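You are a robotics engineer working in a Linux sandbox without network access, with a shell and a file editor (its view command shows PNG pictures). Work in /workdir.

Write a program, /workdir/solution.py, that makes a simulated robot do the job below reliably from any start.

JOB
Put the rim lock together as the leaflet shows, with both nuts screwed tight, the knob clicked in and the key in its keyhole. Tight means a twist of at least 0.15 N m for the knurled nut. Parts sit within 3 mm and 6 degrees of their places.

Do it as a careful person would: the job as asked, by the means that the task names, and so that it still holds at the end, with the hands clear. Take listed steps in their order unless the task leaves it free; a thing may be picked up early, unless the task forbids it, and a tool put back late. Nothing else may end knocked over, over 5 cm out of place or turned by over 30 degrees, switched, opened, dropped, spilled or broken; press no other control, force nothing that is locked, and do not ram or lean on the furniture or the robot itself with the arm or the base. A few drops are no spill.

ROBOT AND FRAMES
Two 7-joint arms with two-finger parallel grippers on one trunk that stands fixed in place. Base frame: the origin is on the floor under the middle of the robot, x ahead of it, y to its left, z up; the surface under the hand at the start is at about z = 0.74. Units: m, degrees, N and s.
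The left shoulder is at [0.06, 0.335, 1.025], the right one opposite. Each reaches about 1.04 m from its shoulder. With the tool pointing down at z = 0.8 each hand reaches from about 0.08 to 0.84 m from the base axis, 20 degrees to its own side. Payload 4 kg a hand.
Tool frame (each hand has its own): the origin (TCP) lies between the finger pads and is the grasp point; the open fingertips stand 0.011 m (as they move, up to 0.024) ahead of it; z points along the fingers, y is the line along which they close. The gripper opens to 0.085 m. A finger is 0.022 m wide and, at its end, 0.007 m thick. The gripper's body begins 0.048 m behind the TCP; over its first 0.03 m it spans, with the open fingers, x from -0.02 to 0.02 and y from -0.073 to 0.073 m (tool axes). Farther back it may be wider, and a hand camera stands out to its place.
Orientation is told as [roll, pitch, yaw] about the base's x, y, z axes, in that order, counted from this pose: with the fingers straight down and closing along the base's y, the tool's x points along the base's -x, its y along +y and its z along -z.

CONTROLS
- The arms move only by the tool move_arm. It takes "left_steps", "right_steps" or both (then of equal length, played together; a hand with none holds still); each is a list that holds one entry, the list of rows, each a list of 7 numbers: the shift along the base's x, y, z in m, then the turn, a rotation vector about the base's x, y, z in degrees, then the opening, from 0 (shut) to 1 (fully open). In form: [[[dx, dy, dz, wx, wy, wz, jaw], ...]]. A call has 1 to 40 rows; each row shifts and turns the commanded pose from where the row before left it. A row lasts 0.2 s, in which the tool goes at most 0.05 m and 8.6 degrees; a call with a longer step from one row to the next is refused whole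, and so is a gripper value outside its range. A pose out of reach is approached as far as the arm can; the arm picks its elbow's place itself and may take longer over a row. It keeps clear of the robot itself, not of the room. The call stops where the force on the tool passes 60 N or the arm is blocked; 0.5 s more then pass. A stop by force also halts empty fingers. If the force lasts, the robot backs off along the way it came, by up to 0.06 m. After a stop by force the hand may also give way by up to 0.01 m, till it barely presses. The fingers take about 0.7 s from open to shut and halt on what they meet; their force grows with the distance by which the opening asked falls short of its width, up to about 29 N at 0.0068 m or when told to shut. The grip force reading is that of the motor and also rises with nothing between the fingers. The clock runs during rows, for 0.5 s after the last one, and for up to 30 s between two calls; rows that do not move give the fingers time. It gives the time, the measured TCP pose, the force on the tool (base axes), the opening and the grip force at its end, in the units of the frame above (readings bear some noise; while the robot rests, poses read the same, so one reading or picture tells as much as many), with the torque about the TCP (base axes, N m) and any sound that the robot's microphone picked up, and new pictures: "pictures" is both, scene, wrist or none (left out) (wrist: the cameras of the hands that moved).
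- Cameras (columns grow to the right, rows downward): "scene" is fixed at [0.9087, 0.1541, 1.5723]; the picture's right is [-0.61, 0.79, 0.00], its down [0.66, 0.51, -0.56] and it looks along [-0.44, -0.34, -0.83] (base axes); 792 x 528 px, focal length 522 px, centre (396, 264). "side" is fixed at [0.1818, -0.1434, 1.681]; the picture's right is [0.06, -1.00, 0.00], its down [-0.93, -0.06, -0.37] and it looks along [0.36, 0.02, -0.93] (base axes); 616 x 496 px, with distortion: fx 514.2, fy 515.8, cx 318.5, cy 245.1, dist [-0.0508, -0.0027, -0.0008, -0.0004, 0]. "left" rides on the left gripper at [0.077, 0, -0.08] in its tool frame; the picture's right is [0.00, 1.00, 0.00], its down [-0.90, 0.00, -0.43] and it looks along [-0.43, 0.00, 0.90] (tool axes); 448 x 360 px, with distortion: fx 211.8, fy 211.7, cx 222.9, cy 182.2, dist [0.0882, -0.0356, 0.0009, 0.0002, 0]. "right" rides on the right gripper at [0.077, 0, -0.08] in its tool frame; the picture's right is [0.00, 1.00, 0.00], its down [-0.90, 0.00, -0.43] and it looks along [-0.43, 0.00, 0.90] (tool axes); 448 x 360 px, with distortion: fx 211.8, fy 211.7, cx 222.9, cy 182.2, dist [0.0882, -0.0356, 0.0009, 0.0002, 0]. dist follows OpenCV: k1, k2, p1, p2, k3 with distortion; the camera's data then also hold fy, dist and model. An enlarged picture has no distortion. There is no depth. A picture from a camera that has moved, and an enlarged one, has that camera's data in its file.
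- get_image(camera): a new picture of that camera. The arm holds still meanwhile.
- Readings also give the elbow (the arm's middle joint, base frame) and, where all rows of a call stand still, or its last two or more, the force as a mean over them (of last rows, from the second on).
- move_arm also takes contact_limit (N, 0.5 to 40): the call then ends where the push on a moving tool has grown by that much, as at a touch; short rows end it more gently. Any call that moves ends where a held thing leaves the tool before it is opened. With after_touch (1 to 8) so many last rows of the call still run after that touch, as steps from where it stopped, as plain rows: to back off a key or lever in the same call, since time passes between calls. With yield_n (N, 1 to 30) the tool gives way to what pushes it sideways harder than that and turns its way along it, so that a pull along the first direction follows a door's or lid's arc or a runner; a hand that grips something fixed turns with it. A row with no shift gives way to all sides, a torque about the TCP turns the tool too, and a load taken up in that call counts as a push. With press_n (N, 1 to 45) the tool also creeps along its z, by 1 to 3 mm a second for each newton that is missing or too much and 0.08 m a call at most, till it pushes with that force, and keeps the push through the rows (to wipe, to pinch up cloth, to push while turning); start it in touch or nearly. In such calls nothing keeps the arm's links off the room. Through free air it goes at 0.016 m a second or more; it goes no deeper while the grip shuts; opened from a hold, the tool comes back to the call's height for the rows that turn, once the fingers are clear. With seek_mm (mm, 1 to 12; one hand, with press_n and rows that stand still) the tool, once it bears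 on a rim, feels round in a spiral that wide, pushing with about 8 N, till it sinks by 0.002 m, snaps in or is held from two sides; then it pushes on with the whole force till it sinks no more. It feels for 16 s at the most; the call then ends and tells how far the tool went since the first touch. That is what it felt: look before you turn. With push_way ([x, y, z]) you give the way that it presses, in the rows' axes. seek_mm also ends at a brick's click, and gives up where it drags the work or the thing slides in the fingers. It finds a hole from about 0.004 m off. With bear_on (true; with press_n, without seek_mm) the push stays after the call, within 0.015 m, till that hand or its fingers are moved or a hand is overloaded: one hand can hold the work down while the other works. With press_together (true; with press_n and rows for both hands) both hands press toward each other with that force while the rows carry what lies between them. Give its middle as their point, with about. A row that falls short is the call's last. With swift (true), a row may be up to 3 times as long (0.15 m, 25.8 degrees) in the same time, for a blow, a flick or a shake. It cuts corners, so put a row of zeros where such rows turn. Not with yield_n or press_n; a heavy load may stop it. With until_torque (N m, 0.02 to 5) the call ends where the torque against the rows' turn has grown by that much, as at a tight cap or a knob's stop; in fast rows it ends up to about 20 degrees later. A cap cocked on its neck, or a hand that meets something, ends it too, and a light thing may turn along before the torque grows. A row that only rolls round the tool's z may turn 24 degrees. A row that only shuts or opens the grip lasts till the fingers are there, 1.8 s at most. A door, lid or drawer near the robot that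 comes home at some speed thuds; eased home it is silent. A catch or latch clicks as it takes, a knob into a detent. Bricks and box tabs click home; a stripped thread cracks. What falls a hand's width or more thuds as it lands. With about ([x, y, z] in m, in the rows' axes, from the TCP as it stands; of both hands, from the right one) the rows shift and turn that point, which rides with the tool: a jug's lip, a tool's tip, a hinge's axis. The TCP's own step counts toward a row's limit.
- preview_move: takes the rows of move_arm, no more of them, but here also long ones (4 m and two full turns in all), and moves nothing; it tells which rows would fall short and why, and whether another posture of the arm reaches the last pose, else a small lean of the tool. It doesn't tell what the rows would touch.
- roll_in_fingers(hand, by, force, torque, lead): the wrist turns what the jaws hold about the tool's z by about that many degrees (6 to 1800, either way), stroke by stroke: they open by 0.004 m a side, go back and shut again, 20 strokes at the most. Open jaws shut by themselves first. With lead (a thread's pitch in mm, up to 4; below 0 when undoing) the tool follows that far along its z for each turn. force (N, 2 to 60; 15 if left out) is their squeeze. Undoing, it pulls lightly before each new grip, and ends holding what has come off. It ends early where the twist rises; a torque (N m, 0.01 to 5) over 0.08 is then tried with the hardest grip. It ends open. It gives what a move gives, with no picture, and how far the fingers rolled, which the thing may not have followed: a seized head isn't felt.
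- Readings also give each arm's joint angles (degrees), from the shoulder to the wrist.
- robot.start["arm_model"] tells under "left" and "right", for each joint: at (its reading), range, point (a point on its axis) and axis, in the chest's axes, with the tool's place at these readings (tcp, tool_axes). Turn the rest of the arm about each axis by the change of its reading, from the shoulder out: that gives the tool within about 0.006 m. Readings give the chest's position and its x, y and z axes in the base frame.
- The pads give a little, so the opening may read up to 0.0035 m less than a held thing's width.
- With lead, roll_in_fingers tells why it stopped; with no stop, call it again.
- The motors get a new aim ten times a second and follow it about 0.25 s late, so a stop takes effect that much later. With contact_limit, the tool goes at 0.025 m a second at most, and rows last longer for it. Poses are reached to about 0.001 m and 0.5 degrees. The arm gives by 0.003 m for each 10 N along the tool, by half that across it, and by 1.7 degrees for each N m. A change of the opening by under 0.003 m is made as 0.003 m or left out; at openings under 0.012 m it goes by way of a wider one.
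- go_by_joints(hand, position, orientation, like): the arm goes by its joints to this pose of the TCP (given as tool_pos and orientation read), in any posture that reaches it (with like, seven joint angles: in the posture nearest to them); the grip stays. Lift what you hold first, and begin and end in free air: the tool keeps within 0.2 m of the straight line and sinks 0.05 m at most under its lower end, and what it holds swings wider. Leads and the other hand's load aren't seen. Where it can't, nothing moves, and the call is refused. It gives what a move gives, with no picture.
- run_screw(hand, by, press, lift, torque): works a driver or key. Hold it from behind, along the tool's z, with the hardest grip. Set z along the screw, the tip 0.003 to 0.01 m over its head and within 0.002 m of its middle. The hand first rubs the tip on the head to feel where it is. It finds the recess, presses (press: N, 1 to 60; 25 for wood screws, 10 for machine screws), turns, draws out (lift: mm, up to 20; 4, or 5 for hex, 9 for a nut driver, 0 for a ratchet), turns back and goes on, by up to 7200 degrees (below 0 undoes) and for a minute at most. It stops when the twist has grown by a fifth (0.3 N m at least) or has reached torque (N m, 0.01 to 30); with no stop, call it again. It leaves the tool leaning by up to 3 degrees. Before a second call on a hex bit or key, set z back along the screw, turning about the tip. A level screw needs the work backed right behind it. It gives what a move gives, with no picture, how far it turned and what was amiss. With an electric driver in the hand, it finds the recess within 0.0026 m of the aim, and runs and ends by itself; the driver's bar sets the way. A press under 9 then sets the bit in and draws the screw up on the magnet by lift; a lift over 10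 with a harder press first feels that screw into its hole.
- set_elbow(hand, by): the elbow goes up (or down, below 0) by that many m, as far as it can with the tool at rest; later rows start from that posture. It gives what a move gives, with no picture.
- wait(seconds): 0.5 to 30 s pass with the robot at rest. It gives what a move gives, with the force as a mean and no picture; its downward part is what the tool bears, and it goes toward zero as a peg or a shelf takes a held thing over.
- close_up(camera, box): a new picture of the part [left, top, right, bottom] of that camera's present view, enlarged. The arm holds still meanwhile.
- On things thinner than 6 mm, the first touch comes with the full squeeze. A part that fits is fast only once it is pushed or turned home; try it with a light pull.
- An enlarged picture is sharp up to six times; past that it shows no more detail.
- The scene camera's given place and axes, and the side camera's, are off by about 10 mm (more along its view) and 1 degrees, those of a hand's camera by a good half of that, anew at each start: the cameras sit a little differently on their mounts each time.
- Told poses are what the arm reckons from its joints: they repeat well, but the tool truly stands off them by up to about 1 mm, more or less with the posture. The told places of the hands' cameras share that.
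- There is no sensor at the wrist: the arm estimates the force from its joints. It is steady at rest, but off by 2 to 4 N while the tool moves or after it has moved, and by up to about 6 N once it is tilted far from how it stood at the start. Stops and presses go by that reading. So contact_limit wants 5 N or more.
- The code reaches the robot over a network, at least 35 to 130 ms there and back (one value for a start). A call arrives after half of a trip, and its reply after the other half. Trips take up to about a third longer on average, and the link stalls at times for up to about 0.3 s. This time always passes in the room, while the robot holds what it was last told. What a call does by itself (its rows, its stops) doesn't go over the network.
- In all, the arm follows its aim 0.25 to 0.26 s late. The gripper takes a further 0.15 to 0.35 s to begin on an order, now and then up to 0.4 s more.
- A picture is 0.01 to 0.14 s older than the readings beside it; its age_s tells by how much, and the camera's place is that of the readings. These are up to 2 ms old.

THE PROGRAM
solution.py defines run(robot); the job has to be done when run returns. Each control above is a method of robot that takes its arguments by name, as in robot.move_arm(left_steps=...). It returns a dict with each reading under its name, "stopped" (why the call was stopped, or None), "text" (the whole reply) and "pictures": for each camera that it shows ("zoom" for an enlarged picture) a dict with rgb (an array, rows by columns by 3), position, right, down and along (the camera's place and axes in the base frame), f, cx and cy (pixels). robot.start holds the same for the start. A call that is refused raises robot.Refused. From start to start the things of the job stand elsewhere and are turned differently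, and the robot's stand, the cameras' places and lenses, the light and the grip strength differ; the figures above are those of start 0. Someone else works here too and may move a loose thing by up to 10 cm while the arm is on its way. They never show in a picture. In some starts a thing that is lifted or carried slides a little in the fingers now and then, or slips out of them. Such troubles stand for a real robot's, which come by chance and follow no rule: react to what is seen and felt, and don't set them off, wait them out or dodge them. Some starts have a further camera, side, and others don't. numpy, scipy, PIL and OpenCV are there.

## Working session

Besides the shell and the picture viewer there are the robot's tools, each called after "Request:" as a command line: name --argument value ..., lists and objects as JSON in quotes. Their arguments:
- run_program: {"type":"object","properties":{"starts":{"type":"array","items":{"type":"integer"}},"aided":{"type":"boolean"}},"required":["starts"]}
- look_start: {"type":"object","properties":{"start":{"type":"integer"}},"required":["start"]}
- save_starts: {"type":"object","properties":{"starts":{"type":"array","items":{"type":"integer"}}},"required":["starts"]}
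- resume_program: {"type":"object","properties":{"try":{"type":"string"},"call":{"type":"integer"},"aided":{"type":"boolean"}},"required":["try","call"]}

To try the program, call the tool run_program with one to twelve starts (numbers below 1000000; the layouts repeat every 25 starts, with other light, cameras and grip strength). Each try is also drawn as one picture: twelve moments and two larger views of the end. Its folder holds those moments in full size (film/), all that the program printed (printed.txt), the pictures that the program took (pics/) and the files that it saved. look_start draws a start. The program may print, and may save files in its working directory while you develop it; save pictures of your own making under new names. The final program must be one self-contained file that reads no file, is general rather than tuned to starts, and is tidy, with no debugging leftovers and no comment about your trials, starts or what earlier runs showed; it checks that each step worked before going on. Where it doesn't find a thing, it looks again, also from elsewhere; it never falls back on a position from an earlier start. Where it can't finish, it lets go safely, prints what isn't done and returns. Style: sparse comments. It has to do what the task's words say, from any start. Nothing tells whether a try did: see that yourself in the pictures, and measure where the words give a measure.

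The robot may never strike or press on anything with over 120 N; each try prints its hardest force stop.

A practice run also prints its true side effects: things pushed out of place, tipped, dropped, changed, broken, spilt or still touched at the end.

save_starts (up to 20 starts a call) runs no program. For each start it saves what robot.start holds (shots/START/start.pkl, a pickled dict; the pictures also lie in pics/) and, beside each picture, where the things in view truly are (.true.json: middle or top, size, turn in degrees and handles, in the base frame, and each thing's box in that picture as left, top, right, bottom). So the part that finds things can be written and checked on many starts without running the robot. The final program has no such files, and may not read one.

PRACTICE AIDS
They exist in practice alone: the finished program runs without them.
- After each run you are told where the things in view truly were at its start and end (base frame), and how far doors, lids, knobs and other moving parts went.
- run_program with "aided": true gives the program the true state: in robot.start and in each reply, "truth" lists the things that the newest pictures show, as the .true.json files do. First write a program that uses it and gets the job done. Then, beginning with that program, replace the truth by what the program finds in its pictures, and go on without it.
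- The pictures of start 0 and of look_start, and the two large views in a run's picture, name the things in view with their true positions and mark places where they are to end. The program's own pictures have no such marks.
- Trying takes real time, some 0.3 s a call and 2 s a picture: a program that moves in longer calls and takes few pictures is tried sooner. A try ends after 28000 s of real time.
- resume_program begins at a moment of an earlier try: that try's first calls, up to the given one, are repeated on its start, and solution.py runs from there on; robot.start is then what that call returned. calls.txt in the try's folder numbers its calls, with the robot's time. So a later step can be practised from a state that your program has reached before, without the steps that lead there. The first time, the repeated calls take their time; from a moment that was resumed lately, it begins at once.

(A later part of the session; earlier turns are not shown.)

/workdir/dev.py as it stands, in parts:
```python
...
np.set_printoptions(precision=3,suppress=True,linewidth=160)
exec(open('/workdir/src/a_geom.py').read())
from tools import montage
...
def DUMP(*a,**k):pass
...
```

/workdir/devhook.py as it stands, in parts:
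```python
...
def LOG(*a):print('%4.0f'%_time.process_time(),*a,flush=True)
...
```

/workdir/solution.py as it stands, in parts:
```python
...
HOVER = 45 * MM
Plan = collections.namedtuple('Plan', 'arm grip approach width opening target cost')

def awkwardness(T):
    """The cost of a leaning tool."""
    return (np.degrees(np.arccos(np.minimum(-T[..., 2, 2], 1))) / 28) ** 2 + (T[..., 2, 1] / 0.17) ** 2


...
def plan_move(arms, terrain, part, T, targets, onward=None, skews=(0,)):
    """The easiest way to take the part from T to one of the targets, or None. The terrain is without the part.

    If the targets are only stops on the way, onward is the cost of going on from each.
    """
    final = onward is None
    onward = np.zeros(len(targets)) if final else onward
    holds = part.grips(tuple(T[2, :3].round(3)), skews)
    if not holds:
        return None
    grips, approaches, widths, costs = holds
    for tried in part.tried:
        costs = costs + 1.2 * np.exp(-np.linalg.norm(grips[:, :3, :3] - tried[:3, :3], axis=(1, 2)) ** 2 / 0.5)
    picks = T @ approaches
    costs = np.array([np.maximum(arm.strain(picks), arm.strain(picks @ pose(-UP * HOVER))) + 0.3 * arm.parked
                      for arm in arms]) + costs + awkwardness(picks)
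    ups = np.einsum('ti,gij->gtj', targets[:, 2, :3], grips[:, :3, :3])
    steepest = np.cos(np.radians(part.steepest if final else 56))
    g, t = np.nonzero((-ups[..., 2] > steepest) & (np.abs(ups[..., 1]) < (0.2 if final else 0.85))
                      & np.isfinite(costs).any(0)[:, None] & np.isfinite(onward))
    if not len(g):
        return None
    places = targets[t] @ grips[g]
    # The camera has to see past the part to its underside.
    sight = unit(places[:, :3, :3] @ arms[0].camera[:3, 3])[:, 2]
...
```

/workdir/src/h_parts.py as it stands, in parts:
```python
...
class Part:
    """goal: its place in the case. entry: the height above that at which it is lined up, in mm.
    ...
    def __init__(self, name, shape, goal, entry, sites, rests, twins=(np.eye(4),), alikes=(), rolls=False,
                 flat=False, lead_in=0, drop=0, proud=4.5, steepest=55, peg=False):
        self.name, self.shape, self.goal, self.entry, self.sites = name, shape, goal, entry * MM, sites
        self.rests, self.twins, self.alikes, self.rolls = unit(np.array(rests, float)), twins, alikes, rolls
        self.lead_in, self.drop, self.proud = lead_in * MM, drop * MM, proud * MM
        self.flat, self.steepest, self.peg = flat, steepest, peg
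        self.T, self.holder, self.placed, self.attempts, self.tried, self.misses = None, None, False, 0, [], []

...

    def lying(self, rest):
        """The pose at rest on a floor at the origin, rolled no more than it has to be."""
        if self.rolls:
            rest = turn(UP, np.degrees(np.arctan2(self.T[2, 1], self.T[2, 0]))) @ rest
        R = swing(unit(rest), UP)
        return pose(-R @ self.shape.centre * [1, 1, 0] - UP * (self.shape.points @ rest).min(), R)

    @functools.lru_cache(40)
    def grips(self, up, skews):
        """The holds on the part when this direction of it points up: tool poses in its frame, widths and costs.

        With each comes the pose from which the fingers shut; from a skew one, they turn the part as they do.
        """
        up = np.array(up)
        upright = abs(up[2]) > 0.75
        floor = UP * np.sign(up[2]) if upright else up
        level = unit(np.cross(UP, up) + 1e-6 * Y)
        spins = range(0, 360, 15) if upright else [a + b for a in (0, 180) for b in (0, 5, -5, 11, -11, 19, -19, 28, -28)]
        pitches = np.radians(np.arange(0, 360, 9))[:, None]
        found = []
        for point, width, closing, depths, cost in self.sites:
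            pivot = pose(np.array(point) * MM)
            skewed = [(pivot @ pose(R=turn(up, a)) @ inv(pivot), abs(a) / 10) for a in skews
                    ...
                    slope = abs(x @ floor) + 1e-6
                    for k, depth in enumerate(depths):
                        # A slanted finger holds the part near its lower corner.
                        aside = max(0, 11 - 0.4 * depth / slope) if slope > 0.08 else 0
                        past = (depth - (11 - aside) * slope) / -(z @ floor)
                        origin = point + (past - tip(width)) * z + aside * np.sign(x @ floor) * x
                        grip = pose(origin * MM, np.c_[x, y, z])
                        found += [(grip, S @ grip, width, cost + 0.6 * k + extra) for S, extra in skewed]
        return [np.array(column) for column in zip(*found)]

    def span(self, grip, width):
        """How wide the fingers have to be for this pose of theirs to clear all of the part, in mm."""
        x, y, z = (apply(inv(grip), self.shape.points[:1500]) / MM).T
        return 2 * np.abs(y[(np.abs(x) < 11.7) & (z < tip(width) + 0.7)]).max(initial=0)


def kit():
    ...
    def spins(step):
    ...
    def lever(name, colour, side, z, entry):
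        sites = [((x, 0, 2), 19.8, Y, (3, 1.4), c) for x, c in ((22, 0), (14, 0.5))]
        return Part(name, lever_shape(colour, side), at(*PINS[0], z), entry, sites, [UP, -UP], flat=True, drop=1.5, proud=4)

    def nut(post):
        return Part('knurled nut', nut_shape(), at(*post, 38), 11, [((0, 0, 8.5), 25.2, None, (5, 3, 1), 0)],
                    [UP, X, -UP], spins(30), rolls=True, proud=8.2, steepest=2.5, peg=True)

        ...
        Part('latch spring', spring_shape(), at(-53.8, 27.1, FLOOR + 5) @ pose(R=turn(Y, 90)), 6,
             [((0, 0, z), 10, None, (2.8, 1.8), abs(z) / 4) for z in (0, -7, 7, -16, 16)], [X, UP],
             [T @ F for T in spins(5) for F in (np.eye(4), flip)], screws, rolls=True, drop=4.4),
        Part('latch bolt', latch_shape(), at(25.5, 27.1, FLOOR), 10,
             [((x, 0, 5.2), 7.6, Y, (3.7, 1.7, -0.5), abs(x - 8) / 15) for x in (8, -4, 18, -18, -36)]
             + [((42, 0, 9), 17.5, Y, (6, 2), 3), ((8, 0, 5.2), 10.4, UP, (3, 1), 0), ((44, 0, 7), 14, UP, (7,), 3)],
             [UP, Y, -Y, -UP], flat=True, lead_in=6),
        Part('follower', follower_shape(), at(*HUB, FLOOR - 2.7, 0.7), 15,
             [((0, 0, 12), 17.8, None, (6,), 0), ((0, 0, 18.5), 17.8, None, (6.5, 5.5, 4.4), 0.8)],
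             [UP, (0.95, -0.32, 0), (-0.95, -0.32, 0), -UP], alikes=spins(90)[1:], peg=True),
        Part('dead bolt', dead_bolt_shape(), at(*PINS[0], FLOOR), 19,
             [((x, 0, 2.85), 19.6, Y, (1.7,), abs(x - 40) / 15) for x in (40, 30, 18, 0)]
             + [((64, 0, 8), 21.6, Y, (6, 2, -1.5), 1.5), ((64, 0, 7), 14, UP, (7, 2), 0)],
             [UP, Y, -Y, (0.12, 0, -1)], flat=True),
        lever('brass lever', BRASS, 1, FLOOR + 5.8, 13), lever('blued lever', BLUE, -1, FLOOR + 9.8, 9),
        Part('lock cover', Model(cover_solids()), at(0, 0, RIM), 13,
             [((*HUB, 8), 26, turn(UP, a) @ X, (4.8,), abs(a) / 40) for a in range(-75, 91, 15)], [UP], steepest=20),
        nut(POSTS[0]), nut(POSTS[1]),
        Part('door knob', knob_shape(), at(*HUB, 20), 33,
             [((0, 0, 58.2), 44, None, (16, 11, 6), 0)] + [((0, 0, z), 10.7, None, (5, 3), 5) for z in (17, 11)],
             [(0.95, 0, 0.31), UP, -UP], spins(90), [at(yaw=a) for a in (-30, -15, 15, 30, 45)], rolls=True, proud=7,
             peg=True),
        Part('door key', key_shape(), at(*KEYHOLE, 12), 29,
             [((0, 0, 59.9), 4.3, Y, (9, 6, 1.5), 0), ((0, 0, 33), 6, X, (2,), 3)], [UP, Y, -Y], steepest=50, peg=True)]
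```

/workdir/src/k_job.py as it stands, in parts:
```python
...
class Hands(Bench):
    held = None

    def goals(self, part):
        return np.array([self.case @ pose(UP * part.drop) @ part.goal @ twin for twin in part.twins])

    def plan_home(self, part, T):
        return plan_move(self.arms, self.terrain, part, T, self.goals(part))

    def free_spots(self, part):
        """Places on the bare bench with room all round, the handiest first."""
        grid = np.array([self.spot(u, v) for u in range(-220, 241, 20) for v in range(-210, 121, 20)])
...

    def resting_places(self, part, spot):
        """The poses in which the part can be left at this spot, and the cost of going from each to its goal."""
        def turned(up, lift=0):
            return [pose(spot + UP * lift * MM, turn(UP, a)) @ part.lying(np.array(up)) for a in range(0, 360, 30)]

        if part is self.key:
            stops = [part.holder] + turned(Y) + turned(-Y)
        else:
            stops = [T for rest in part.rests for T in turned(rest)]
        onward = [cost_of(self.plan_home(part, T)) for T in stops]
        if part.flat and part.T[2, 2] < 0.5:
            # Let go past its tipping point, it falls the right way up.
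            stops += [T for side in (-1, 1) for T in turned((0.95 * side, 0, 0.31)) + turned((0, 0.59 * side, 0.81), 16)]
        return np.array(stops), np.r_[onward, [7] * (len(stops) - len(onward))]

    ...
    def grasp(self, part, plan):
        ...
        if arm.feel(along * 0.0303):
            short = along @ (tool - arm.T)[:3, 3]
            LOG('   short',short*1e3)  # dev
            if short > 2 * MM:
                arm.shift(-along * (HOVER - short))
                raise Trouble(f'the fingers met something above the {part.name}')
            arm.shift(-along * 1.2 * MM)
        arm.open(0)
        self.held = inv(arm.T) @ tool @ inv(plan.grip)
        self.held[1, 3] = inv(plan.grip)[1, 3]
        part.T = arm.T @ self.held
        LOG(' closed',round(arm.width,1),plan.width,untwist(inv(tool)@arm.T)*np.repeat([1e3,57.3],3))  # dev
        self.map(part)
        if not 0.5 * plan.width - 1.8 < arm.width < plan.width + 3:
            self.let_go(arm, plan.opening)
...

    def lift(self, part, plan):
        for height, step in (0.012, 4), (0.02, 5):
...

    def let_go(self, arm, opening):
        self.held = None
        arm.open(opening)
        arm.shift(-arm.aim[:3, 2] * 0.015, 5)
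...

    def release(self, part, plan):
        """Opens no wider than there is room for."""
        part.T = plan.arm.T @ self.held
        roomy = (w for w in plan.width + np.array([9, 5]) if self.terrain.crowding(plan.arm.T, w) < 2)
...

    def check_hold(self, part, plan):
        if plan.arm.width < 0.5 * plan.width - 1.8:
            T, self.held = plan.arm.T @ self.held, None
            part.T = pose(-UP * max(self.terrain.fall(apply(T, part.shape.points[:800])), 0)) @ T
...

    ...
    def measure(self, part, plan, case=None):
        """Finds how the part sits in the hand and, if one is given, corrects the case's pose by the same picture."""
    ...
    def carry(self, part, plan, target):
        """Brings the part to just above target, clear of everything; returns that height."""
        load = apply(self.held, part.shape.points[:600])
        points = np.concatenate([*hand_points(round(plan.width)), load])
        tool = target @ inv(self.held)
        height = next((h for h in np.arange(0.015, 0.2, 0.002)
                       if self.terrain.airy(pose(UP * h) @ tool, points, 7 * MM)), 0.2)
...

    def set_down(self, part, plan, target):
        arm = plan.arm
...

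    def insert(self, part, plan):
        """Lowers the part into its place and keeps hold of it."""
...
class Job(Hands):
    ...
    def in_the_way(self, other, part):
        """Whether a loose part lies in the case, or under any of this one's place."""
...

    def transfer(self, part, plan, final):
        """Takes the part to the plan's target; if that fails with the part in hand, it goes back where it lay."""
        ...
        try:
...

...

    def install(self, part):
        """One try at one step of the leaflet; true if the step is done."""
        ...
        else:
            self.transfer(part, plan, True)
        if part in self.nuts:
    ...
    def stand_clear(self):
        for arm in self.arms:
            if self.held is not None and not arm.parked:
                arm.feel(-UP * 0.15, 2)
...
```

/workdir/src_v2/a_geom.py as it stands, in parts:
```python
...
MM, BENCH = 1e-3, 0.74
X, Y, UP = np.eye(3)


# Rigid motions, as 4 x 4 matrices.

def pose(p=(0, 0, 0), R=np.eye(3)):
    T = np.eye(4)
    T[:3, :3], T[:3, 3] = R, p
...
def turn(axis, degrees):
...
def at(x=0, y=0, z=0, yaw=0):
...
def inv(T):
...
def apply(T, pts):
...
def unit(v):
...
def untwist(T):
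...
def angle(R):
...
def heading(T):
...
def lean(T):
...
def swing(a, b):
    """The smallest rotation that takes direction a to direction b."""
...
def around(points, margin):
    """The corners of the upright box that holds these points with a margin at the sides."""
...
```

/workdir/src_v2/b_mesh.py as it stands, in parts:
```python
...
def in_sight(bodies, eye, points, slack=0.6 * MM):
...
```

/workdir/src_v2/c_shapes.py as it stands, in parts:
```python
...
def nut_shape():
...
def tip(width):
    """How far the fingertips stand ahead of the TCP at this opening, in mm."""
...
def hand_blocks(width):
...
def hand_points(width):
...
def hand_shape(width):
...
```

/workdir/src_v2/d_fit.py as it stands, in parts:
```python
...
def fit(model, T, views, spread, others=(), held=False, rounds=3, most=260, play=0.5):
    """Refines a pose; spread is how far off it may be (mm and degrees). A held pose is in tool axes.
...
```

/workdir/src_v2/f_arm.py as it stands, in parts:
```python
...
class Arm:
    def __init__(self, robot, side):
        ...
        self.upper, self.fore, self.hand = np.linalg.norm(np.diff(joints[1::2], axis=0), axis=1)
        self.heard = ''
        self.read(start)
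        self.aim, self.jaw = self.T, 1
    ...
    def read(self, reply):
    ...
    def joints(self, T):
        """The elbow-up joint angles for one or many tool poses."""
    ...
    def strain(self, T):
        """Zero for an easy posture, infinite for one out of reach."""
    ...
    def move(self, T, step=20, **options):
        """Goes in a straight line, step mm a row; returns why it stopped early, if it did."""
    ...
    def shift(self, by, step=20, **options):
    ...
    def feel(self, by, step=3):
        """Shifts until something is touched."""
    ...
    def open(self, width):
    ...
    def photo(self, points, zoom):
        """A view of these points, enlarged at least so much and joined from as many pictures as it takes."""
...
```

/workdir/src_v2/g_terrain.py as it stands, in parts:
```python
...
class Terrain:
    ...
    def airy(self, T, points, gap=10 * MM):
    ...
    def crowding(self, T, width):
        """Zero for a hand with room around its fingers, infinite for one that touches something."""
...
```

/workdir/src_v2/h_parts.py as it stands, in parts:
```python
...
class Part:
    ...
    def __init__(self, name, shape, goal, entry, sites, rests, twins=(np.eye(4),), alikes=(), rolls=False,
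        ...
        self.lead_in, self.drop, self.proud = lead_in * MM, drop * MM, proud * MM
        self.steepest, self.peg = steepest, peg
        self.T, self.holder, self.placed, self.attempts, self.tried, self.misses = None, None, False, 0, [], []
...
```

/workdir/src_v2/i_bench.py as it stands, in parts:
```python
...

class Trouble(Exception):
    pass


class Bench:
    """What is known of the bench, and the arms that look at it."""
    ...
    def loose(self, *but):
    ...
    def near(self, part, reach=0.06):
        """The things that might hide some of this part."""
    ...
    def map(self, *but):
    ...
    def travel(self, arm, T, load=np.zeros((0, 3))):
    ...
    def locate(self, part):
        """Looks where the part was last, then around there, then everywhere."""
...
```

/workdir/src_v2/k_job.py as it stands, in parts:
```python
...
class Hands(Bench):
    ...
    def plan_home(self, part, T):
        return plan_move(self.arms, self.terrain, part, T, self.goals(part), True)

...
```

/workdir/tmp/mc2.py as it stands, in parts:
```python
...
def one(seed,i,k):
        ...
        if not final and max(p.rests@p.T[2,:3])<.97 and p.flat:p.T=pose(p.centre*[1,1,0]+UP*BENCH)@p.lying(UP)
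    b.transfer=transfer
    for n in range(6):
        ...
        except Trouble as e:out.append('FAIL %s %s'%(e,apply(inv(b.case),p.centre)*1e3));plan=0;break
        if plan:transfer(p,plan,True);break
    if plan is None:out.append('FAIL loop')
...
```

View /workdir/runs/019_start6/film.png

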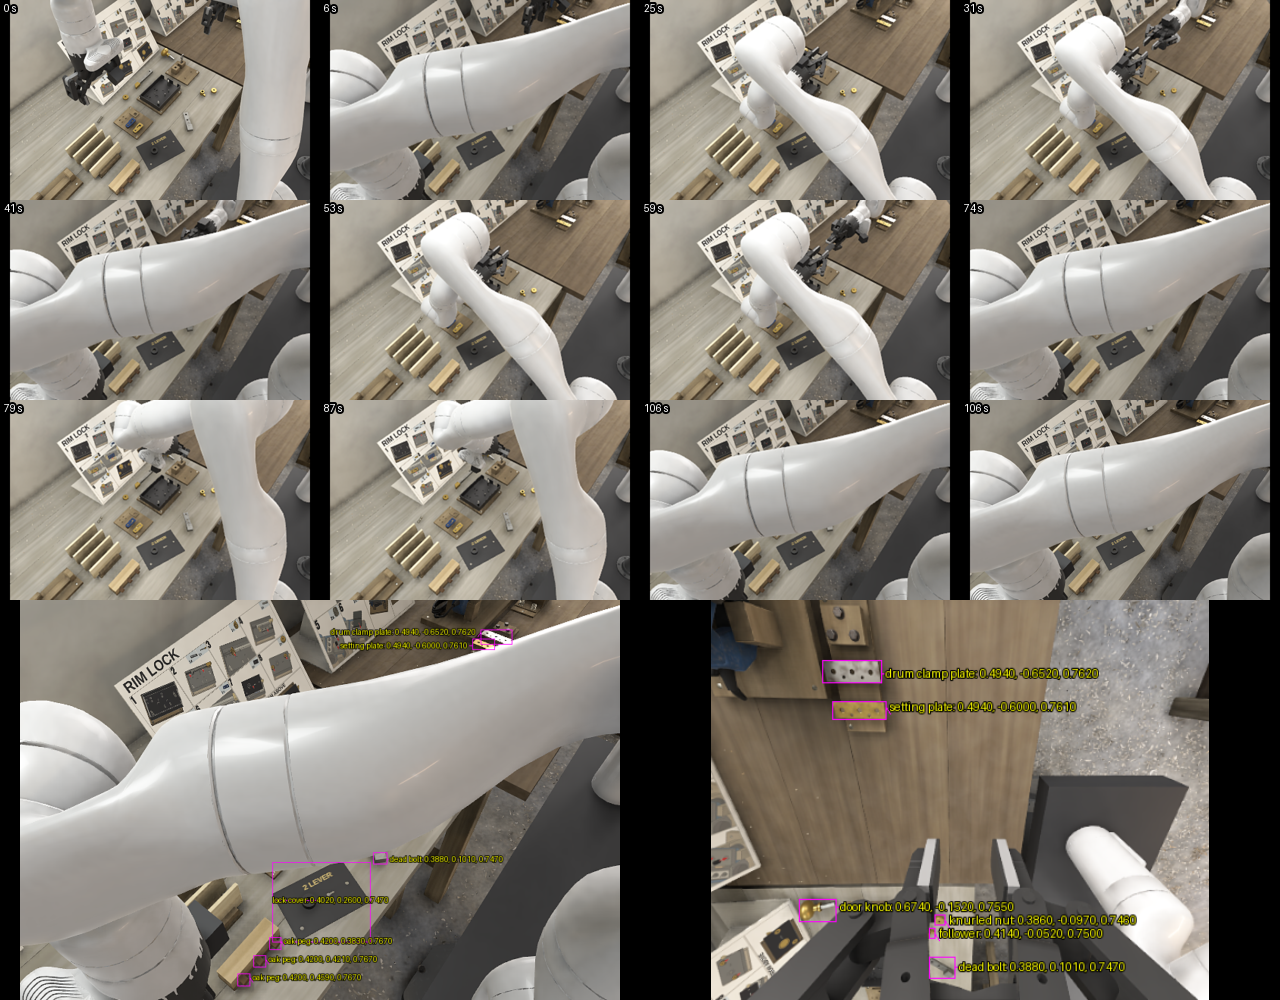

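```bash
cd /workdir; cat > src/j_plan.py <<'EOF'
# Choosing an arm and a grip.

HOVER, APART = 45 * MM, 130 * MM
SKEWS = 0, -20, 20, -40, 40
Plan = collections.namedtuple('Plan', 'arm grip approach width opening target cost')


def cost_of(*plans):
    return sum(plan.cost if plan else np.inf for plan in plans)


def awkwardness(T):
    """The cost of a leaning tool."""
    return (np.degrees(np.arccos(np.minimum(-T[..., 2, 2], 1))) / 28) ** 2 + (T[..., 2, 1] / 0.17) ** 2


def room_to_pick(terrain, part, T, grip, approach, width):
    """The cost of the room that the open fingers have, and how far to open them."""
    if part.span(grip, width, 0.7) > width + 1.4 or part.span(grip, width, -1.5) < 0.7 * width:
        return np.inf, 0
    least = max(width, part.span(approach, width, 0.7) - 1.4)
    return min((max(terrain.crowding(T @ approach @ pose(-UP * back), least + gap) for back in (0, 0.02)) + cost,
                least + gap) for gap, cost in ((9, 0), (6, 0.3), (3.5, 1)))


def plan_move(arms, terrain, part, T, targets, final, skews=(0,)):
    """The easiest way to take the part from T to one of the targets, or None. The terrain is without the part."""
    grips, approaches, widths, costs = part.grips(T, skews)
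    picks = T @ approaches
    costs = np.array([np.maximum(arm.strain(picks), arm.strain(picks @ pose(-UP * HOVER))) + 0.3 * arm.parked
                      for arm in arms]) + costs + awkwardness(picks)
    ups = np.einsum('ti,gij->gtj', targets[:, 2, :3], grips[:, :3, :3])
    steepest = np.cos(np.radians(part.steepest if final else 56))
    g, t = np.nonzero((-ups[..., 2] > steepest) & (np.abs(ups[..., 1]) < (0.2 if final else 0.85))
                      & np.isfinite(costs).any(0)[:, None])
    if not len(g):
        return None
    places = targets[t] @ grips[g]
    # The camera has to see past the part to its underside.
    sight = unit(places[:, :3, :3] @ arms[0].camera[:3, 3])[:, 2]
    total = costs[:, g] + awkwardness(places) + final * 40 * np.maximum(sight - 0.9, 0)
    total += [np.maximum(arm.strain(places), arm.strain(pose(UP * HOVER) @ places))
              + np.abs(arm.joints(picks)[g, 6] - arm.joints(places)[:, 6]) / 600 for arm in arms]
    room = functools.cache(lambda k: room_to_pick(terrain, part, T, grips[k], approaches[k], widths[k]))
    best = None
    for a, k in zip(*np.unravel_index(np.argsort(total, axis=None), total.shape)):
        if total[a, k] >= cost_of(best):
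            break
        cost, opening = room(g[k])
        if total[a, k] + cost < cost_of(best):
            cost += total[a, k] + terrain.crowding(places[k], widths[g[k]] + 0.5)
            if cost < cost_of(best):
                best = Plan(arms[a], grips[g[k]], approaches[g[k]], widths[g[k]], opening, targets[t[k]], cost)
    return best


def unlike_holds(arm, terrain, part, poses):
    """The ways for this arm to take or leave the part in any of these poses, which differ only in heading."""
    grips, _, widths, costs = part.grips(poses[0], (0,))
    tools = poses[:, None] @ grips
    costs = costs + awkwardness(tools) + np.maximum(arm.strain(tools), arm.strain(tools @ pose(-UP * HOVER)))
    marks = np.concatenate([grips[:, :3, 3] / (2 * MM), grips[:, :3, 1] / 0.2, grips[:, :3, 2] / 0.3], 1)
    plans, left = [], costs.min(0)
    while len(left) and left.min() < 9:
        k = left.argmin()
        T = poses[costs[:, k].argmin()]
        cost, opening = room_to_pick(terrain, part, T, grips[k], grips[k], widths[k])
        if np.isfinite(cost):
            plans.append(Plan(arm, grips[k], grips[k], widths[k], opening, T, left[k] + cost))
            left[np.linalg.norm(marks - marks[k], axis=1) < 1] = np.inf
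        left[k] = np.inf
    return plans


def daylight(A, width_a, B, width_b):
    """The gap between two hands in mm; that between their bodies counts for less."""
    gaps = []
    for points, spare in zip(hand_points(round(width_b)), (0, 6)):
        points = apply(inv(A) @ B, points)[:, None] / MM
        boxes = np.reshape(sum(hand_blocks(width_a), []), (-1, 3, 2))
        gaps.append(np.maximum(boxes[..., 0] - points, points - boxes[..., 1]).max(2).min() - spare)
        if gaps[0] < 0:
            break
    return min(gaps)


def meeting(terrain, part, first, second, spot):
    """A pose of the part above spot at which both hands reach it, each from its own side."""
    poses = np.tile(np.eye(4), (4000, 1, 1))
    poses[:, :3, :3] = Rotation.random(len(poses), random_state=0).as_matrix()
    poses[:, :3, 3] = spot + UP * np.linspace(0.07, 0.2, len(poses))[:, None] - poses[:, :3, :3] @ part.shape.centre
    costs, hands = 15 * (poses[:, 2, 3] - BENCH), []
    for plan, back in itertools.product((first, second), (0, APART)):
        hands.append(poses @ plan.grip @ pose(-UP * back))
        costs += plan.arm.strain(hands[-1]) / 2 + np.where(hands[-1][:, 1, 2] * plan.arm.sign > 0.45, 0, np.inf)
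    points = np.concatenate(hand_points(40))
    for k in np.argsort(costs)[:np.isfinite(costs).sum()]:
        if all(terrain.airy(T[k], points, 20 * MM) for T in hands):
            return poses[k]
    return None


def plan_hand_over(arms, terrain, part, targets, spot):
    """One hand takes the part and passes it to the other, which leaves it at one of the targets."""
    pairs = [pair for giver, taker in (arms, arms[::-1]) for pair in itertools.product(
        unlike_holds(giver, terrain, part, part.T[None]), unlike_holds(taker, terrain, part, targets))]
    best, samples = (None,), part.shape.points[:60]
    for first, second in sorted(pairs, key=lambda pair: cost_of(*pair))[:6000]:
        if cost_of(first, second) + 2.5 > cost_of(*best):
            break
        if first.grip[:3, 2] @ second.grip[:3, 2] > 0.3:
            continue
        gap = daylight(first.grip, first.width, second.grip, second.width)
        if gap > 2.5:
            gap = min(gap, *(daylight(a.grip @ pose(-UP * back), a.width + 8, b.grip, b.width)
                             for a, b in ((first, second), (second, first)) for back in (0, 0.015, 0.04)))
        if gap > 2.5:
            eye = (second.grip @ pose(-UP * HOVER) @ second.arm.camera)[:3, 3]
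            hidden = 1 - in_sight([(hand_shape(round(first.width)), first.grip)], eye, samples).mean()
            first = first._replace(cost=first.cost + 2 + 6 / gap + 8 * hidden ** 2)
            if cost_of(first, second) < cost_of(*best):
                place = meeting(terrain, part, first, second, spot)
                best = best if place is None else (first._replace(target=place), second)
    return best
EOF
python3 - <<'EOF'
def sub(f,a,b,n=1):
    s=open(f).read();assert s.count(a)>=1,(f,a);open(f,'w').write(s.replace(a,b) if n==0 else s.replace(a,b,n))
f='src/h_parts.py'
sub(f,'''    @functools.lru_cache(40)
    def grips(self, up, skews):
        """The holds on the part when this direction of it points up: tool poses in its frame, widths and costs.
''','''    def grips(self, T, skews):
        """The holds on the part when it lies at T: tool poses in its frame, widths and costs.
''')
sub(f,'''        up = np.array(up)
''','''        up = T[2, :3]
''')
sub(f,'''        return [np.array(column) for column in zip(*found)]

    def span(self, grip, width):
        """How wide the fingers have to be for this pose of theirs to clear all of the part, in mm."""
        x, y, z = (apply(inv(grip), self.shape.points[:1500]) / MM).T
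        return 2 * np.abs(y[(np.abs(x) < 11.7) & (z < tip(width) + 0.7)]).max(initial=0)
''','''        if not found:
            raise Trouble(f'there is no way to grip the {self.name}')
        grips, approaches, widths, costs = map(np.array, zip(*found))
        for tried in self.tried:
            costs += 1.2 * np.exp(-np.linalg.norm(grips[:, :3, :3] - tried[:3, :3], axis=(1, 2)) ** 2 / 0.5)
        return grips, approaches, widths, costs

    def span(self, grip, width, margin):
        """The part's width between the pads, if these were larger by margin all round; in mm."""
        x, y, z = (apply(inv(grip), self.shape.points[:1500]) / MM).T
        return 2 * np.abs(y[(np.abs(x) < 11 + margin) & (z < tip(width) + margin)]).max(initial=0)
''')
sub(f,'flat=False, ','');sub(f,'self.flat, self.steepest, self.peg = flat, steepest, peg','self.steepest, self.peg = steepest, peg');sub(f,' flat=True,','',0);sub(f,', flat=True','',0)
sub(f,'''for x, c in ((22, 0), (14, 0.5))]
''','''for x, c in ((22, 0), (14, 0.5))]
        sites.append(((13.5, 0, 2), 44.8, X, (1.4,), 3))
''')
sub(f,'''        return Part('knurled nut', nut_shape(), at(*post, 38), 11, [((0, 0, 8.5), 25.2, None, (5, 3, 1), 0)],
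                    [UP, X, -UP], spins(30), rolls=True, proud=8.2, steepest=2.5, peg=True)''','''        sites = [((0, 0, 8.5), 25.2, None, (5, 3, 1), 0), ((0, 0, 17), 25.2, None, (10,), 1.5),
                 ((0, 0, 2), 14, None, (2.2,), 1), ((0, 0, -6.9), 14, None, (6,), 1)]
        return Part('knurled nut', nut_shape(), at(*post, 38), 11, sites, [UP, X, -UP], spins(30), rolls=True,
                    proud=8.2, steepest=2.5, peg=True)''')
sub(f,'''[((0, 0, 12), 17.8, None, (6,), 0), ((0, 0, 18.5), 17.8, None, (6.5, 5.5, 4.4), 0.8)],''','''[((0, 0, 12), 17.8, None, (6,), 0), ((0, 0, 18.5), 17.8, None, (6.5, 5.5, 4.4), 0.8),
              ((0, 0, 5), 17.8, X, (3,), 1)],''')
sub(f,'''[((0, 0, 59.9), 4.3, Y, (9, 6, 1.5), 0), ((0, 0, 33), 6, X, (2,), 3)], [UP, Y, -Y], steepest=50, peg=True)]''','''[((x, 0, 59.9), 4.3, Y, (9, 6, 1.5), abs(x) / 3) for x in (0, -6, 6)]
             + [((0, 0, z), 6, None, (2.8, 2), c) for z, c in ((29, 0), (12, 2))], [UP, Y, -Y], steepest=30)]''')
s=open('src/i_bench.py').read()
s=s.replace('''class Trouble(Exception):
    pass


''','');open('src/i_bench.py','w').write(s)
sub('src/a_geom.py','''X, Y, UP = np.eye(3)

''','''X, Y, UP = np.eye(3)


class Trouble(Exception):
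    """A step has gone wrong."""

''')
sub('src/f_arm.py','''self.heard = ''
''','''self.heard, self.held = '', None
''')
f='src/k_job.py'
s=open(f).read()
s=s.replace('''    held = None

''','',1).replace("self.goals(part))","self.goals(part), True)")
a=s.index('    def resting_places');b=s.index('    def lift')
s=s[:a]+'''    def stops(self, part, spot, rest):
        return np.array([pose(spot, turn(UP, a)) @ part.lying(rest) for a in range(0, 360, 30)])

    def plan_stop(self, part, stops):
        plan = plan_move(self.arms, self.terrain, part, part.T, stops, False)
        return plan if cost_of(plan) < 8 else plan_move(self.arms, self.terrain, part, part.T, stops, False, SKEWS)

    def plan_aside(self, part):
        """The moves that take the part to a place from which it goes easily to its goal."""
        for spot in self.free_spots(part):
            stops = part.holder[None] if part is self.key else self.stops(part, spot, part.rests[0])
            stops = stops[[cost_of(self.plan_home(part, T)) < 7 for T in stops]]
            if len(stops):
                plans = (self.plan_stop(part, stops),)
                if cost_of(*plans) > 8:
                    plans = min(plans, plan_hand_over(self.arms, self.terrain, part, stops, spot),
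                                key=lambda p: cost_of(*p))
                if plans[0]:
                    return plans
        return (None,)

    def plan_clear(self, part):
        """A move to a free place, however the part comes to lie."""
        rests = sorted(part.rests[part is self.key:], key=lambda rest: -rest @ part.T[2, :3])
        plans = (self.plan_stop(part, self.stops(part, spot, rest)) for rest in rests for spot in self.free_spots(part))
        return next(filter(None, plans), None)

    def grasp(self, part, plan):
        self.map()
        self.travel(plan.arm, part.T @ plan.approach @ pose(-UP * HOVER))
        self.shut_on(part, plan, self.near(part), (1.3, 1.3, 0.3, 0.5, 0.5, 1.5))

    def shut_on(self, part, plan, others, spread):
        """Has a last look at the part, and shuts the fingers on it."""
        arm = plan.arm
        arm.open(plan.opening)
        view = arm.photo(around(part.points, 6 * MM), 3)
        T, score = fit(part.shape, part.T, [view], spread, others)
        off = np.linalg.norm(apply(T, part.shape.centre) - part.centre)
        LOG(' hover',round(score,2),(apply(T,part.shape.centre)-part.centre)*1e3,round(angle(inv(part.T)@T),1))  # dev
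        part.T = T
        DUMP('hover '+part.name,view,self)  # dev
        part.tried.append(plan.grip)
        if score < 0.36 or off > 2.7 * spread[0] * MM:
            raise Trouble(f'the {part.name} is not where it was')
        tool = T @ plan.approach
        along = tool[:3, 2]
        arm.move(pose(-along * 0.03) @ tool)
        if arm.feel(along * 0.0303):
            short = along @ (tool - arm.T)[:3, 3]
            LOG('   short',short*1e3)  # dev
            if short > 2 * MM:
                arm.shift(-along * (HOVER - short))
                raise Trouble(f'the fingers met something on the way to the {part.name}')
            arm.shift(-along * 0.8 * MM)
        arm.open(0)
        arm.held = inv(arm.T) @ tool @ inv(plan.grip)
        arm.held[1, 3] = inv(plan.grip)[1, 3]
        part.T = arm.T @ arm.held
        LOG(' closed',round(arm.width,1),plan.width,untwist(inv(tool)@arm.T)*np.repeat([1e3,57.3],3))  # dev
        self.map(part)
        if not 0.5 * plan.width - 1.8 < arm.width < plan.width + 3:
            self.let_go(arm, plan.opening)
            raise Trouble(f'the {part.name} was not gripped')

'''+s[b:]
s=s.replace('''        self.held = None
        arm.open(opening)''','''        arm.held = None
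        arm.open(opening)''')
s=s.replace('''            T, self.held = plan.arm.T @ self.held, None''','''            T, plan.arm.held = plan.arm.T @ plan.arm.held, None''')
s=s.replace('part.T = plan.arm.T @ self.held','part.T = plan.arm.T @ plan.arm.held').replace('load = apply(self.held,','load = apply(plan.arm.held,').replace('''tool = target @ inv(self.held)
        height = next''','''tool = target @ inv(plan.arm.held)
        height = next''')
s=s.replace('''    def set_down(self''','''    def hand_over(self, part, first, second):
        giver, taker = first.arm, second.arm
        self.carry(part, first, first.target)
        self.measure(part, first)
        part.T = giver.T @ giver.held
        self.swing(taker, part.T @ second.grip @ pose(-UP * APART))
        taker.move(part.T @ second.grip @ pose(-UP * HOVER))
        try:
            self.check_hold(part, first)
            self.shut_on(part, second, [(hand_shape(round(giver.width)), giver.T)], (2, 2, 2, 3, 3, 3))
        except Trouble:
            taker.shift(taker.aim[:3, 2] * (HOVER - APART))
            raise
        giver.held = None
        giver.open(first.width + 8)
        giver.shift(-giver.aim[:3, 2] * 0.02, 4)
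        giver.shift(giver.aim[:3, 2] * (0.02 - APART))

    def set_down(self''')
a=s.index('    def transfer');b=s.index('    def install')
s=s[:a]+'''    def transfer(self, part, plan, second=None, final=False):
        """Takes the part to the plan's target; if that fails with the part in hand, it goes back where it lay."""
        for q in filter(None,(plan,second)):LOG('PLAN' if final else 'PASS' if second else 'ASIDE',part.name,q.arm.side,round(q.cost,1),'open',q.width,round(q.opening,1),'tilts',round(180-lean(part.T@q.approach)),round(180-lean(q.target@q.grip)),'skew',round(angle(inv(q.grip)@q.approach)),'tip',apply(q.grip,UP*tip(q.width)*MM)*1e3,'to',apply(inv(self.case)@q.target,part.shape.centre)*1e3,q.target[2,:3])  # dev
        self.grasp(part, plan)
        origin = part.T
        try:
            self.lift(part, plan)
            if second:
                self.hand_over(part, plan, second)
                plan, origin = second, second.target
            if final:
                self.insert(part, plan)
            else:
                self.set_down(part, plan, plan.target)
        except Trouble:
            if plan.arm.held is not None:
                self.set_down(part, plan, origin)
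            raise

    def clear_away(self, part):
        self.locate(part)
        self.map(part)
        plan = self.plan_clear(part)
        if plan is None:
            raise Trouble(f'the {part.name} is in the way and cannot be gripped')
        self.transfer(part, plan)

    def plan_or_prepare(self, part):
        """A plan that takes the part to its goal; or None, after a move that should make one possible."""
        for other in self.loose(part):
            if self.in_the_way(other, part):
                return self.clear_away(other)
        self.map(part)
        plan = self.plan_home(part, part.T)
        aside = self.plan_aside(part) if cost_of(plan) > 7 else (None,)
        if cost_of(*aside) + 2 < cost_of(plan):
            return self.transfer(part, *aside)
        if plan:
            return plan
        if clear := self.plan_clear(part):
            return self.transfer(part, clear)
        for other in sorted(self.loose(part), key=lambda p: np.linalg.norm(p.centre - part.centre))[:3]:
            self.map(part, other)
            if self.plan_clear(part):
                return self.clear_away(other)
        raise Trouble(f'there is no way to grip the {part.name}')

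'''+s[b:]
s=s.replace('self.transfer(part, plan, True)','self.transfer(part, plan, final=True)')
s=s.replace('if self.held is not None and not arm.parked:','if arm.held is not None:')
s=s.replace('self.held','arm.held')
open(f,'w').write(s)
s=open('tmp/mc2.py').read()
a=s.index('    def transfer');b=s.index('    b.transfer')
s=s[:a]+'''    def transfer(p,plan,second=None,final=False):
        for q in filter(None,(plan,second)):
            out.append('%s%s:%s %.1f w%.0f+%.0f t%d/%d s%d %s>%s'%('' if final else '=' if second else '~',p.name[-5:],q.arm.side[0],q.cost,q.width,q.opening-q.width,180-lean(p.T@q.approach),180-lean(q.target@q.grip),angle(inv(q.grip)@q.approach),(1e3*apply(q.grip,UP*tip(q.width)*MM)).round().astype(int),q.target[2,:3].round(1)+0));p.T=q.target
        if second:out.append('h%.0f gap%.1f'%((plan.target[2,3]-BENCH)*1e3,daylight(plan.grip,plan.width,second.grip,second.width)))
'''+s[b:].replace('transfer(p,plan,True)','transfer(p,plan,final=True)')
open('tmp/mc2.py','w').write(s)
EOF
grep -n "arm.held" src/k_job.py | head -50 | cut -c1-140;  export OMP_NUM_THREADS=1 OPENBLAS_NUM_THREADS=1; rm tmp/mc2_*; (for g in "0 1 2 3" "4 7 9 10"; do timeout 550 ./py tmp/mc2.py 1 $g > "tmp/mc2_${g// /_}.txt" 2>&1 & done; wait); cat tmp/mc2_*.txt
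```

```text
81:        arm.held = inv(arm.T) @ tool @ inv(plan.grip)
82:        arm.held[1, 3] = inv(plan.grip)[1, 3]
83:        part.T = arm.T @ arm.held
100:        arm.held = None
107:        part.T = plan.arm.T @ plan.arm.held
113:            T, plan.arm.held = plan.arm.T @ plan.arm.held, None
128:        wanted = around(apply(arm.T @ arm.held, model.points[:800]), 8 * MM)
135:        found, score = fit(model, arm.held, [view], (0.6, 0.3, 0.15, 0.4, 1.2, 0.6), **options)
137:            T, support = fit(model, arm.held, [view], slid, **options)
144:        LOG(' held',round(score,2),(apply(found,model.centre)-apply(arm.held,model.centre))*1e3,untwist(found@inv(arm.held))[3:]*57.3)  
149:            arm.held = found
156:        load = apply(plan.arm.held, part.shape.points[:600])
158:        tool = target @ inv(plan.arm.held)
190:        tool = target @ inv(arm.held)
206:            T = pose(UP * above) @ case @ tweak @ seat @ inv(arm.held)
207:            if np.isinf(arm.strain(T)) or angle(plan.grip @ arm.held) > (4 if part in self.nuts else 14):
224:                arm.trim(pose(UP * part.entry) @ aim, arm.held[:3, 3])
240:            LOG(' down',bool(touched),'short %.2f'%(short*1e3),'miss',(apply(arm.T,arm.held[:3,3])-apply(tool,arm.held[:3,3]))[:2]*1e3,'
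293:            height = (arm.T @ arm.held - self.case @ part.goal)[2, 3]
342:            if plan.arm.held is not None:
423:            if arm.held is not None:
1 0 [1. 0. 0.] pring:l 1.1 w10+9 t0/0 s0 [-3  0  0]>[1. 0. 0.] 1s
Traceback (most recent call last):
  File "/workdir/tmp/mc2.py", line 28, in <module>
    t=time.time();o=one(seed,i,k);print(seed,i,K[k].round(1)+0,' | '.join(o),'%.0fs'%(time.time()-t),flush=True)
                    ~~~^^^^^^^^^^
  File "/workdir/tmp/mc2.py", line 18, in one
    try:plan=b.plan_or_prepare(p)
             ~~~~~~~~~~~~~~~~~^^^
  File "/workdir/src/k_job.py", line 361, in plan_or_prepare
    aside = self.plan_aside(part) if cost_of(plan) > 7 else (None,)
            ~~~~~~~~~~~~~~~^^^^^^
  File "/workdir/src/k_job.py", line 40, in plan_aside
    plans = min(plans, plan_hand_over(self.arms, self.terrain, part, stops, spot),
                       ~~~~~~~~~~~~~~^^^^^^^^^^^^^^^^^^^^^^^^^^^^^^^^^^^^^^^^^^^^
  File "/workdir/src/j_plan.py", line 106, in plan_hand_over
    unlike_holds(giver, terrain, part, part.T[None]), unlike_holds(taker, terrain, part, targets))]
    ~~~~~~~~~~~~^^^^^^^^^^^^^^^^^^^^^^^^^^^^^^^^^^^^
  File "/workdir/src/j_plan.py", line 61, in unlike_holds
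    costs = costs + awkwardness(tools) + np.maximum(arm.strain(tools), arm.strain(tools @ pose(-UP * HOVER)))
                                                    ~~~~~~~~~~^^^^^^^
  File "/workdir/src/f_arm.py", line 62, in strain
    q, d = np.abs(self.joints(T)), np.linalg.norm(self.wrist(T), axis=-1)
                  ~~~~~~~~~~~^^^
  File "/workdir/src/f_arm.py", line 47, in joints
    M = Rotation.from_euler('ZY', np.stack([azimuth, lift + bend], -1)).inv().as_matrix() @ T[..., :3, :3]
        ~~~~~~~~~~~~~~~~~~~^^^^^^^^^^^^^^^^^^^^^^^^^^^^^^^^^^^^^^^^^^^^
  File "scipy/spatial/transform/_rotation.pyx", line 1428, in scipy.spatial.transform._rotation.Rotation.from_euler
  File "scipy/spatial/transform/_rotation.pyx", line 541, in scipy.spatial.transform._rotation._format_angles
ValueError: Expected `angles` to be at most 2-dimensional with width equal to number of axes specified, got (1, 3120, 2) for shape
1 4 [0. 0. 1.] lever:l 3.0 w20+9 t0/0 s0 [22  0  1]>[0. 0. 1.] 0s
Traceback (most recent call last):
  File "/workdir/tmp/mc2.py", line 28, in <module>
    t=time.time();o=one(seed,i,k);print(seed,i,K[k].round(1)+0,' | '.join(o),'%.0fs'%(time.time()-t),flush=True)
                    ~~~^^^^^^^^^^
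  File "/workdir/tmp/mc2.py", line 18, in one
    try:plan=b.plan_or_prepare(p)
             ~~~~~~~~~~~~~~~~~^^^
  File "/workdir/src/k_job.py", line 361, in plan_or_prepare
    aside = self.plan_aside(part) if cost_of(plan) > 7 else (None,)
            ~~~~~~~~~~~~~~~^^^^^^
  File "/workdir/src/k_job.py", line 40, in plan_aside
    plans = min(plans, plan_hand_over(self.arms, self.terrain, part, stops, spot),
                       ~~~~~~~~~~~~~~^^^^^^^^^^^^^^^^^^^^^^^^^^^^^^^^^^^^^^^^^^^^
  File "/workdir/src/j_plan.py", line 106, in plan_hand_over
    unlike_holds(giver, terrain, part, part.T[None]), unlike_holds(taker, terrain, part, targets))]
    ~~~~~~~~~~~~^^^^^^^^^^^^^^^^^^^^^^^^^^^^^^^^^^^^
  File "/workdir/src/j_plan.py", line 61, in unlike_holds
    costs = costs + awkwardness(tools) + np.maximum(arm.strain(tools), arm.strain(tools @ pose(-UP * HOVER)))
                                                    ~~~~~~~~~~^^^^^^^
  File "/workdir/src/f_arm.py", line 62, in strain
    q, d = np.abs(self.joints(T)), np.linalg.norm(self.wrist(T), axis=-1)
                  ~~~~~~~~~~~^^^
  File "/workdir/src/f_arm.py", line 47, in joints
    M = Rotation.from_euler('ZY', np.stack([azimuth, lift + bend], -1)).inv().as_matrix() @ T[..., :3, :3]
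        ~~~~~~~~~~~~~~~~~~~^^^^^^^^^^^^^^^^^^^^^^^^^^^^^^^^^^^^^^^^^^^^
  File "scipy/spatial/transform/_rotation.pyx", line 1428, in scipy.spatial.transform._rotation.Rotation.from_euler
  File "scipy/spatial/transform/_rotation.pyx", line 541, in scipy.spatial.transform._rotation._format_angles
ValueError: Expected `angles` to be at most 2-dimensional with width equal to number of axes specified, got (1, 130, 2) for shape
```

```bash
cd /workdir; python3 - <<'EOF'
def sub(f,a,b,n=1):
    s=open(f).read();assert s.count(a)>=1,(f,a);open(f,'w').write(s.replace(a,b) if n==0 else s.replace(a,b,n))
sub('src/j_plan.py','''    tools = poses[:, None] @ grips
    costs = costs + awkwardness(tools) + np.maximum(arm.strain(tools), arm.strain(tools @ pose(-UP * HOVER)))
''','''    costs = costs + [awkwardness(T) + np.maximum(arm.strain(T), arm.strain(T @ pose(-UP * HOVER)))
                     for T in poses[:, None] @ grips]
''')
sub('src/k_job.py','''            self.check_hold(part, first)
''','')
EOF
export OMP_NUM_THREADS=1 OPENBLAS_NUM_THREADS=1; rm tmp/mc2_*; (for g in "0 1 2 3" "4 7 9 10"; do timeout 550 ./py tmp/mc2.py 1 $g > "tmp/mc2_${g// /_}.txt" 2>&1 & done; wait); cat tmp/mc2_*.txt
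```

```text
1 0 [1. 0. 0.] pring:l 1.1 w10+9 t0/0 s0 [-3  0  0]>[1. 0. 0.] 1s
1 0 [0. 0. 1.] ~pring:l 0.3 w10+9 t0/0 s0 [ 0  0 -3]>[0. 0. 1.] | ~pring:l 0.3 w10+9 t0/0 s0 [ 0  0 -3]>[0. 0. 1.] | ~pring:l 0.3 w10+9 t0/0 s0 [ 0  0 -3]>[0. 0. 1.] | ~pring:l 0.3 w10+9 t0/0 s0 [ 0  0 -3]>[0. 0. 1.] | ~pring:l 0.3 w10+9 t0/0 s0 [ 0  0 -3]>[0. 0. 1.] | ~pring:l 0.3 w10+9 t0/0 s0 [ 0  0 -3]>[0. 0. 1.] | FAIL loop 273s
1 1 [0. 0. 1.]  bolt:l 1.3 w8+9 t8/8 s0 [10  0  3]>[0. 0. 1.] 0s
1 1 [0. 1. 0.] = bolt:l 3.1 w10+9 t18/62 s0 [1 0 5]>[-0.1  0.5  0.8] | = bolt:r 3.1 w8+9 t32/8 s0 [-34   0   3]>[0. 0. 1.] | h99 gap11.2 |  bolt:r 1.3 w8+9 t8/8 s0 [10  0  3]>[0. 0. 1.] 7s
1 1 [ 0. -1.  0.] = bolt:l 3.3 w10+9 t18/67 s0 [1 0 5]>[ 0.2 -0.3  0.9] | = bolt:r 3.1 w8+9 t28/8 s0 [-34   0   3]>[0. 0. 1.] | h67 gap11.2 |  bolt:r 1.3 w8+9 t8/8 s0 [10  0  3]>[0. 0. 1.] 8s
1 1 [ 0.  0. -1.] = bolt:r 3.1 w8+9 t0/87 s0 [18  0  9]>[-0.3 -1.   0. ] | = bolt:l 1.7 w8+9 t92/0 s0 [-18   0   2]>[0. 0. 1.] | h124 gap14.0 |  bolt:r 1.4 w8+9 t8/8 s0 [10  0  3]>[0. 0. 1.] 9s
1 2 [0. 0. 1.] lower:r 1.7 w18+9 t9/8 s0 [ 0  1 14]>[0. 0. 1.] 0s
1 2 [ 0.9 -0.3  0. ] ~lower:r 8.0 w18+9 t44/44 s0 [ 2 -1 10]>[0. 0. 1.] | lower:l 1.6 w18+9 t8/8 s0 [ 0  1 14]>[0. 0. 1.] 3s
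1 2 [-0.9 -0.3  0. ] ~lower:r 8.0 w18+9 t44/44 s0 [-2 -1 10]>[0. 0. 1.] | lower:l 1.6 w18+9 t8/8 s0 [ 0  1 14]>[0. 0. 1.] 3s
1 2 [ 0.  0. -1.] =lower:l 4.1 w18+9 t9/84 s0 [ 0 -4  6]>[-1.  -0.1 -0.1] | =lower:r 0.9 w18+9 t95/9 s0 [ 0  1 14]>[0. 0. 1.] | h146 gap6.7 | lower:l 1.6 w18+9 t8/8 s0 [ 0  1 14]>[0. 0. 1.] 12s
1 3 [0. 0. 1.]  bolt:r 3.0 w20+9 t0/0 s0 [30  0  1]>[0. 0. 1.] 0s
1 3 [0. 1. 0.] = bolt:l 2.8 w14+9 t9/41 s0 [63 -5  7]>[-0.5  0.8  0.3] | = bolt:r 1.6 w20+9 t69/9 s0 [25  0  3]>[0. 0. 1.] | h94 gap8.6 |  bolt:l 3.1 w20+9 t0/0 s0 [30  0  1]>[0. 0. 1.] 3s
1 3 [ 0. -1.  0.] = bolt:l 2.8 w14+9 t9/68 s0 [63  5  7]>[ 0.2 -0.3  0.9] | = bolt:r 1.6 w20+9 t28/9 s0 [25  0  3]>[0. 0. 1.] | h61 gap8.6 |  bolt:l 3.1 w20+9 t0/0 s0 [30  0  1]>[0. 0. 1.] 4s
1 3 [ 0.1  0.  -1. ] = bolt:l 2.7 w20+9 t2/87 s0 [33  0  3]>[ 0.8 -0.6  0.1] | = bolt:r 1.6 w22+9 t92/9 s0 [65  0  4]>[0. 0. 1.] | h122 gap9.2 |  bolt:l 3.1 w20+9 t0/0 s0 [30  0  1]>[0. 0. 1.] 3s
1 4 [0. 0. 1.] lever:l 3.0 w20+9 t0/0 s0 [22  0  1]>[0. 0. 1.] 1s
1 4 [ 0.  0. -1.] =lever:l 5.1 w20+9 t18/87 s0 [5 0 0]>[-0.4 -0.9 -0.2] | =lever:r 1.0 w20+9 t92/18 s0 [31  0  4]>[0. 0. 1.] | h131 gap4.0 | lever:l 3.0 w20+9 t0/0 s0 [22  0  1]>[0. 0. 1.] 5s
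1 7 [0. 0. 1.] d nut:r 0.3 w25+9 t0/0 s0 [0 0 4]>[0. 0. 1.] 0s
1 7 [1. 0. 0.] ~d nut:r 8.8 w25+9 t35/54 s0 [-4  0  9]>[0. 0. 1.] | d nut:r 0.3 w25+9 t0/0 s0 [0 0 4]>[0. 0. 1.] 12s
1 7 [ 0.  0. -1.] ~d nut:l 0.9 w25+9 t0/0 s0 [ 0  0 11]>[ 0.  0. -1.] | ~d nut:l 0.9 w25+9 t0/0 s0 [ 0  0 11]>[ 0.  0. -1.] | ~d nut:l 0.9 w25+9 t0/0 s0 [ 0  0 11]>[ 0.  0. -1.] | ~d nut:l 0.9 w25+9 t0/0 s0 [ 0  0 11]>[ 0.  0. -1.] | ~d nut:l 0.9 w25+9 t0/0 s0 [ 0  0 11]>[ 0.  0. -1.] | ~d nut:l 0.9 w25+9 t0/0 s0 [ 0  0 11]>[ 0.  0. -1.] | FAIL loop 216s
1 9 [1.  0.  0.3]  knob:r 5.2 w44+9 t26/45 s0 [-9  0 49]>[0. 0. 1.] 0s
1 9 [0. 0. 1.]  knob:r 0.3 w44+9 t0/0 s0 [ 0  0 42]>[0. 0. 1.] 0s
1 9 [ 0.  0. -1.] ~ knob:l 0.9 w44+9 t0/0 s0 [ 0  0 69]>[ 0.  0. -1.] | ~ knob:r 0.9 w44+9 t0/0 s0 [ 0  0 69]>[ 0.  0. -1.] | ~ knob:r 0.9 w44+9 t0/0 s0 [ 0  0 69]>[ 0.  0. -1.] | ~ knob:r 0.9 w44+9 t0/0 s0 [ 0  0 69]>[ 0.  0. -1.] | ~ knob:r 0.9 w44+9 t0/0 s0 [ 0  0 69]>[ 0.  0. -1.] | ~ knob:r 0.9 w44+9 t0/0 s0 [ 0  0 69]>[ 0.  0. -1.] | FAIL loop 225s
1 10 [0. 1. 0.] =r key:r 3.4 w6+9 t9/28 s0 [ 0 -1 33]>[-0.1  0.9  0.3] | =r key:l 1.0 w4+9 t70/22 s0 [ 5  0 56]>[-0.1  0.   1. ] | h105 gap6.1 | r key:r 0.9 w4+9 t13/8 s0 [-1  0 53]>[0. 0. 1.] 2s
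1 10 [ 0. -1.  0.] =r key:l 3.6 w6+9 t18/27 s0 [ 0 -1 21]>[ 0.1 -0.7  0.7] | =r key:r 0.3 w4+9 t50/13 s0 [ 2  0 54]>[-0.1  0.   1. ] | h66 gap14.1 | r key:r 0.9 w4+9 t13/8 s0 [-1  0 53]>[0. 0. 1.] 2s
```

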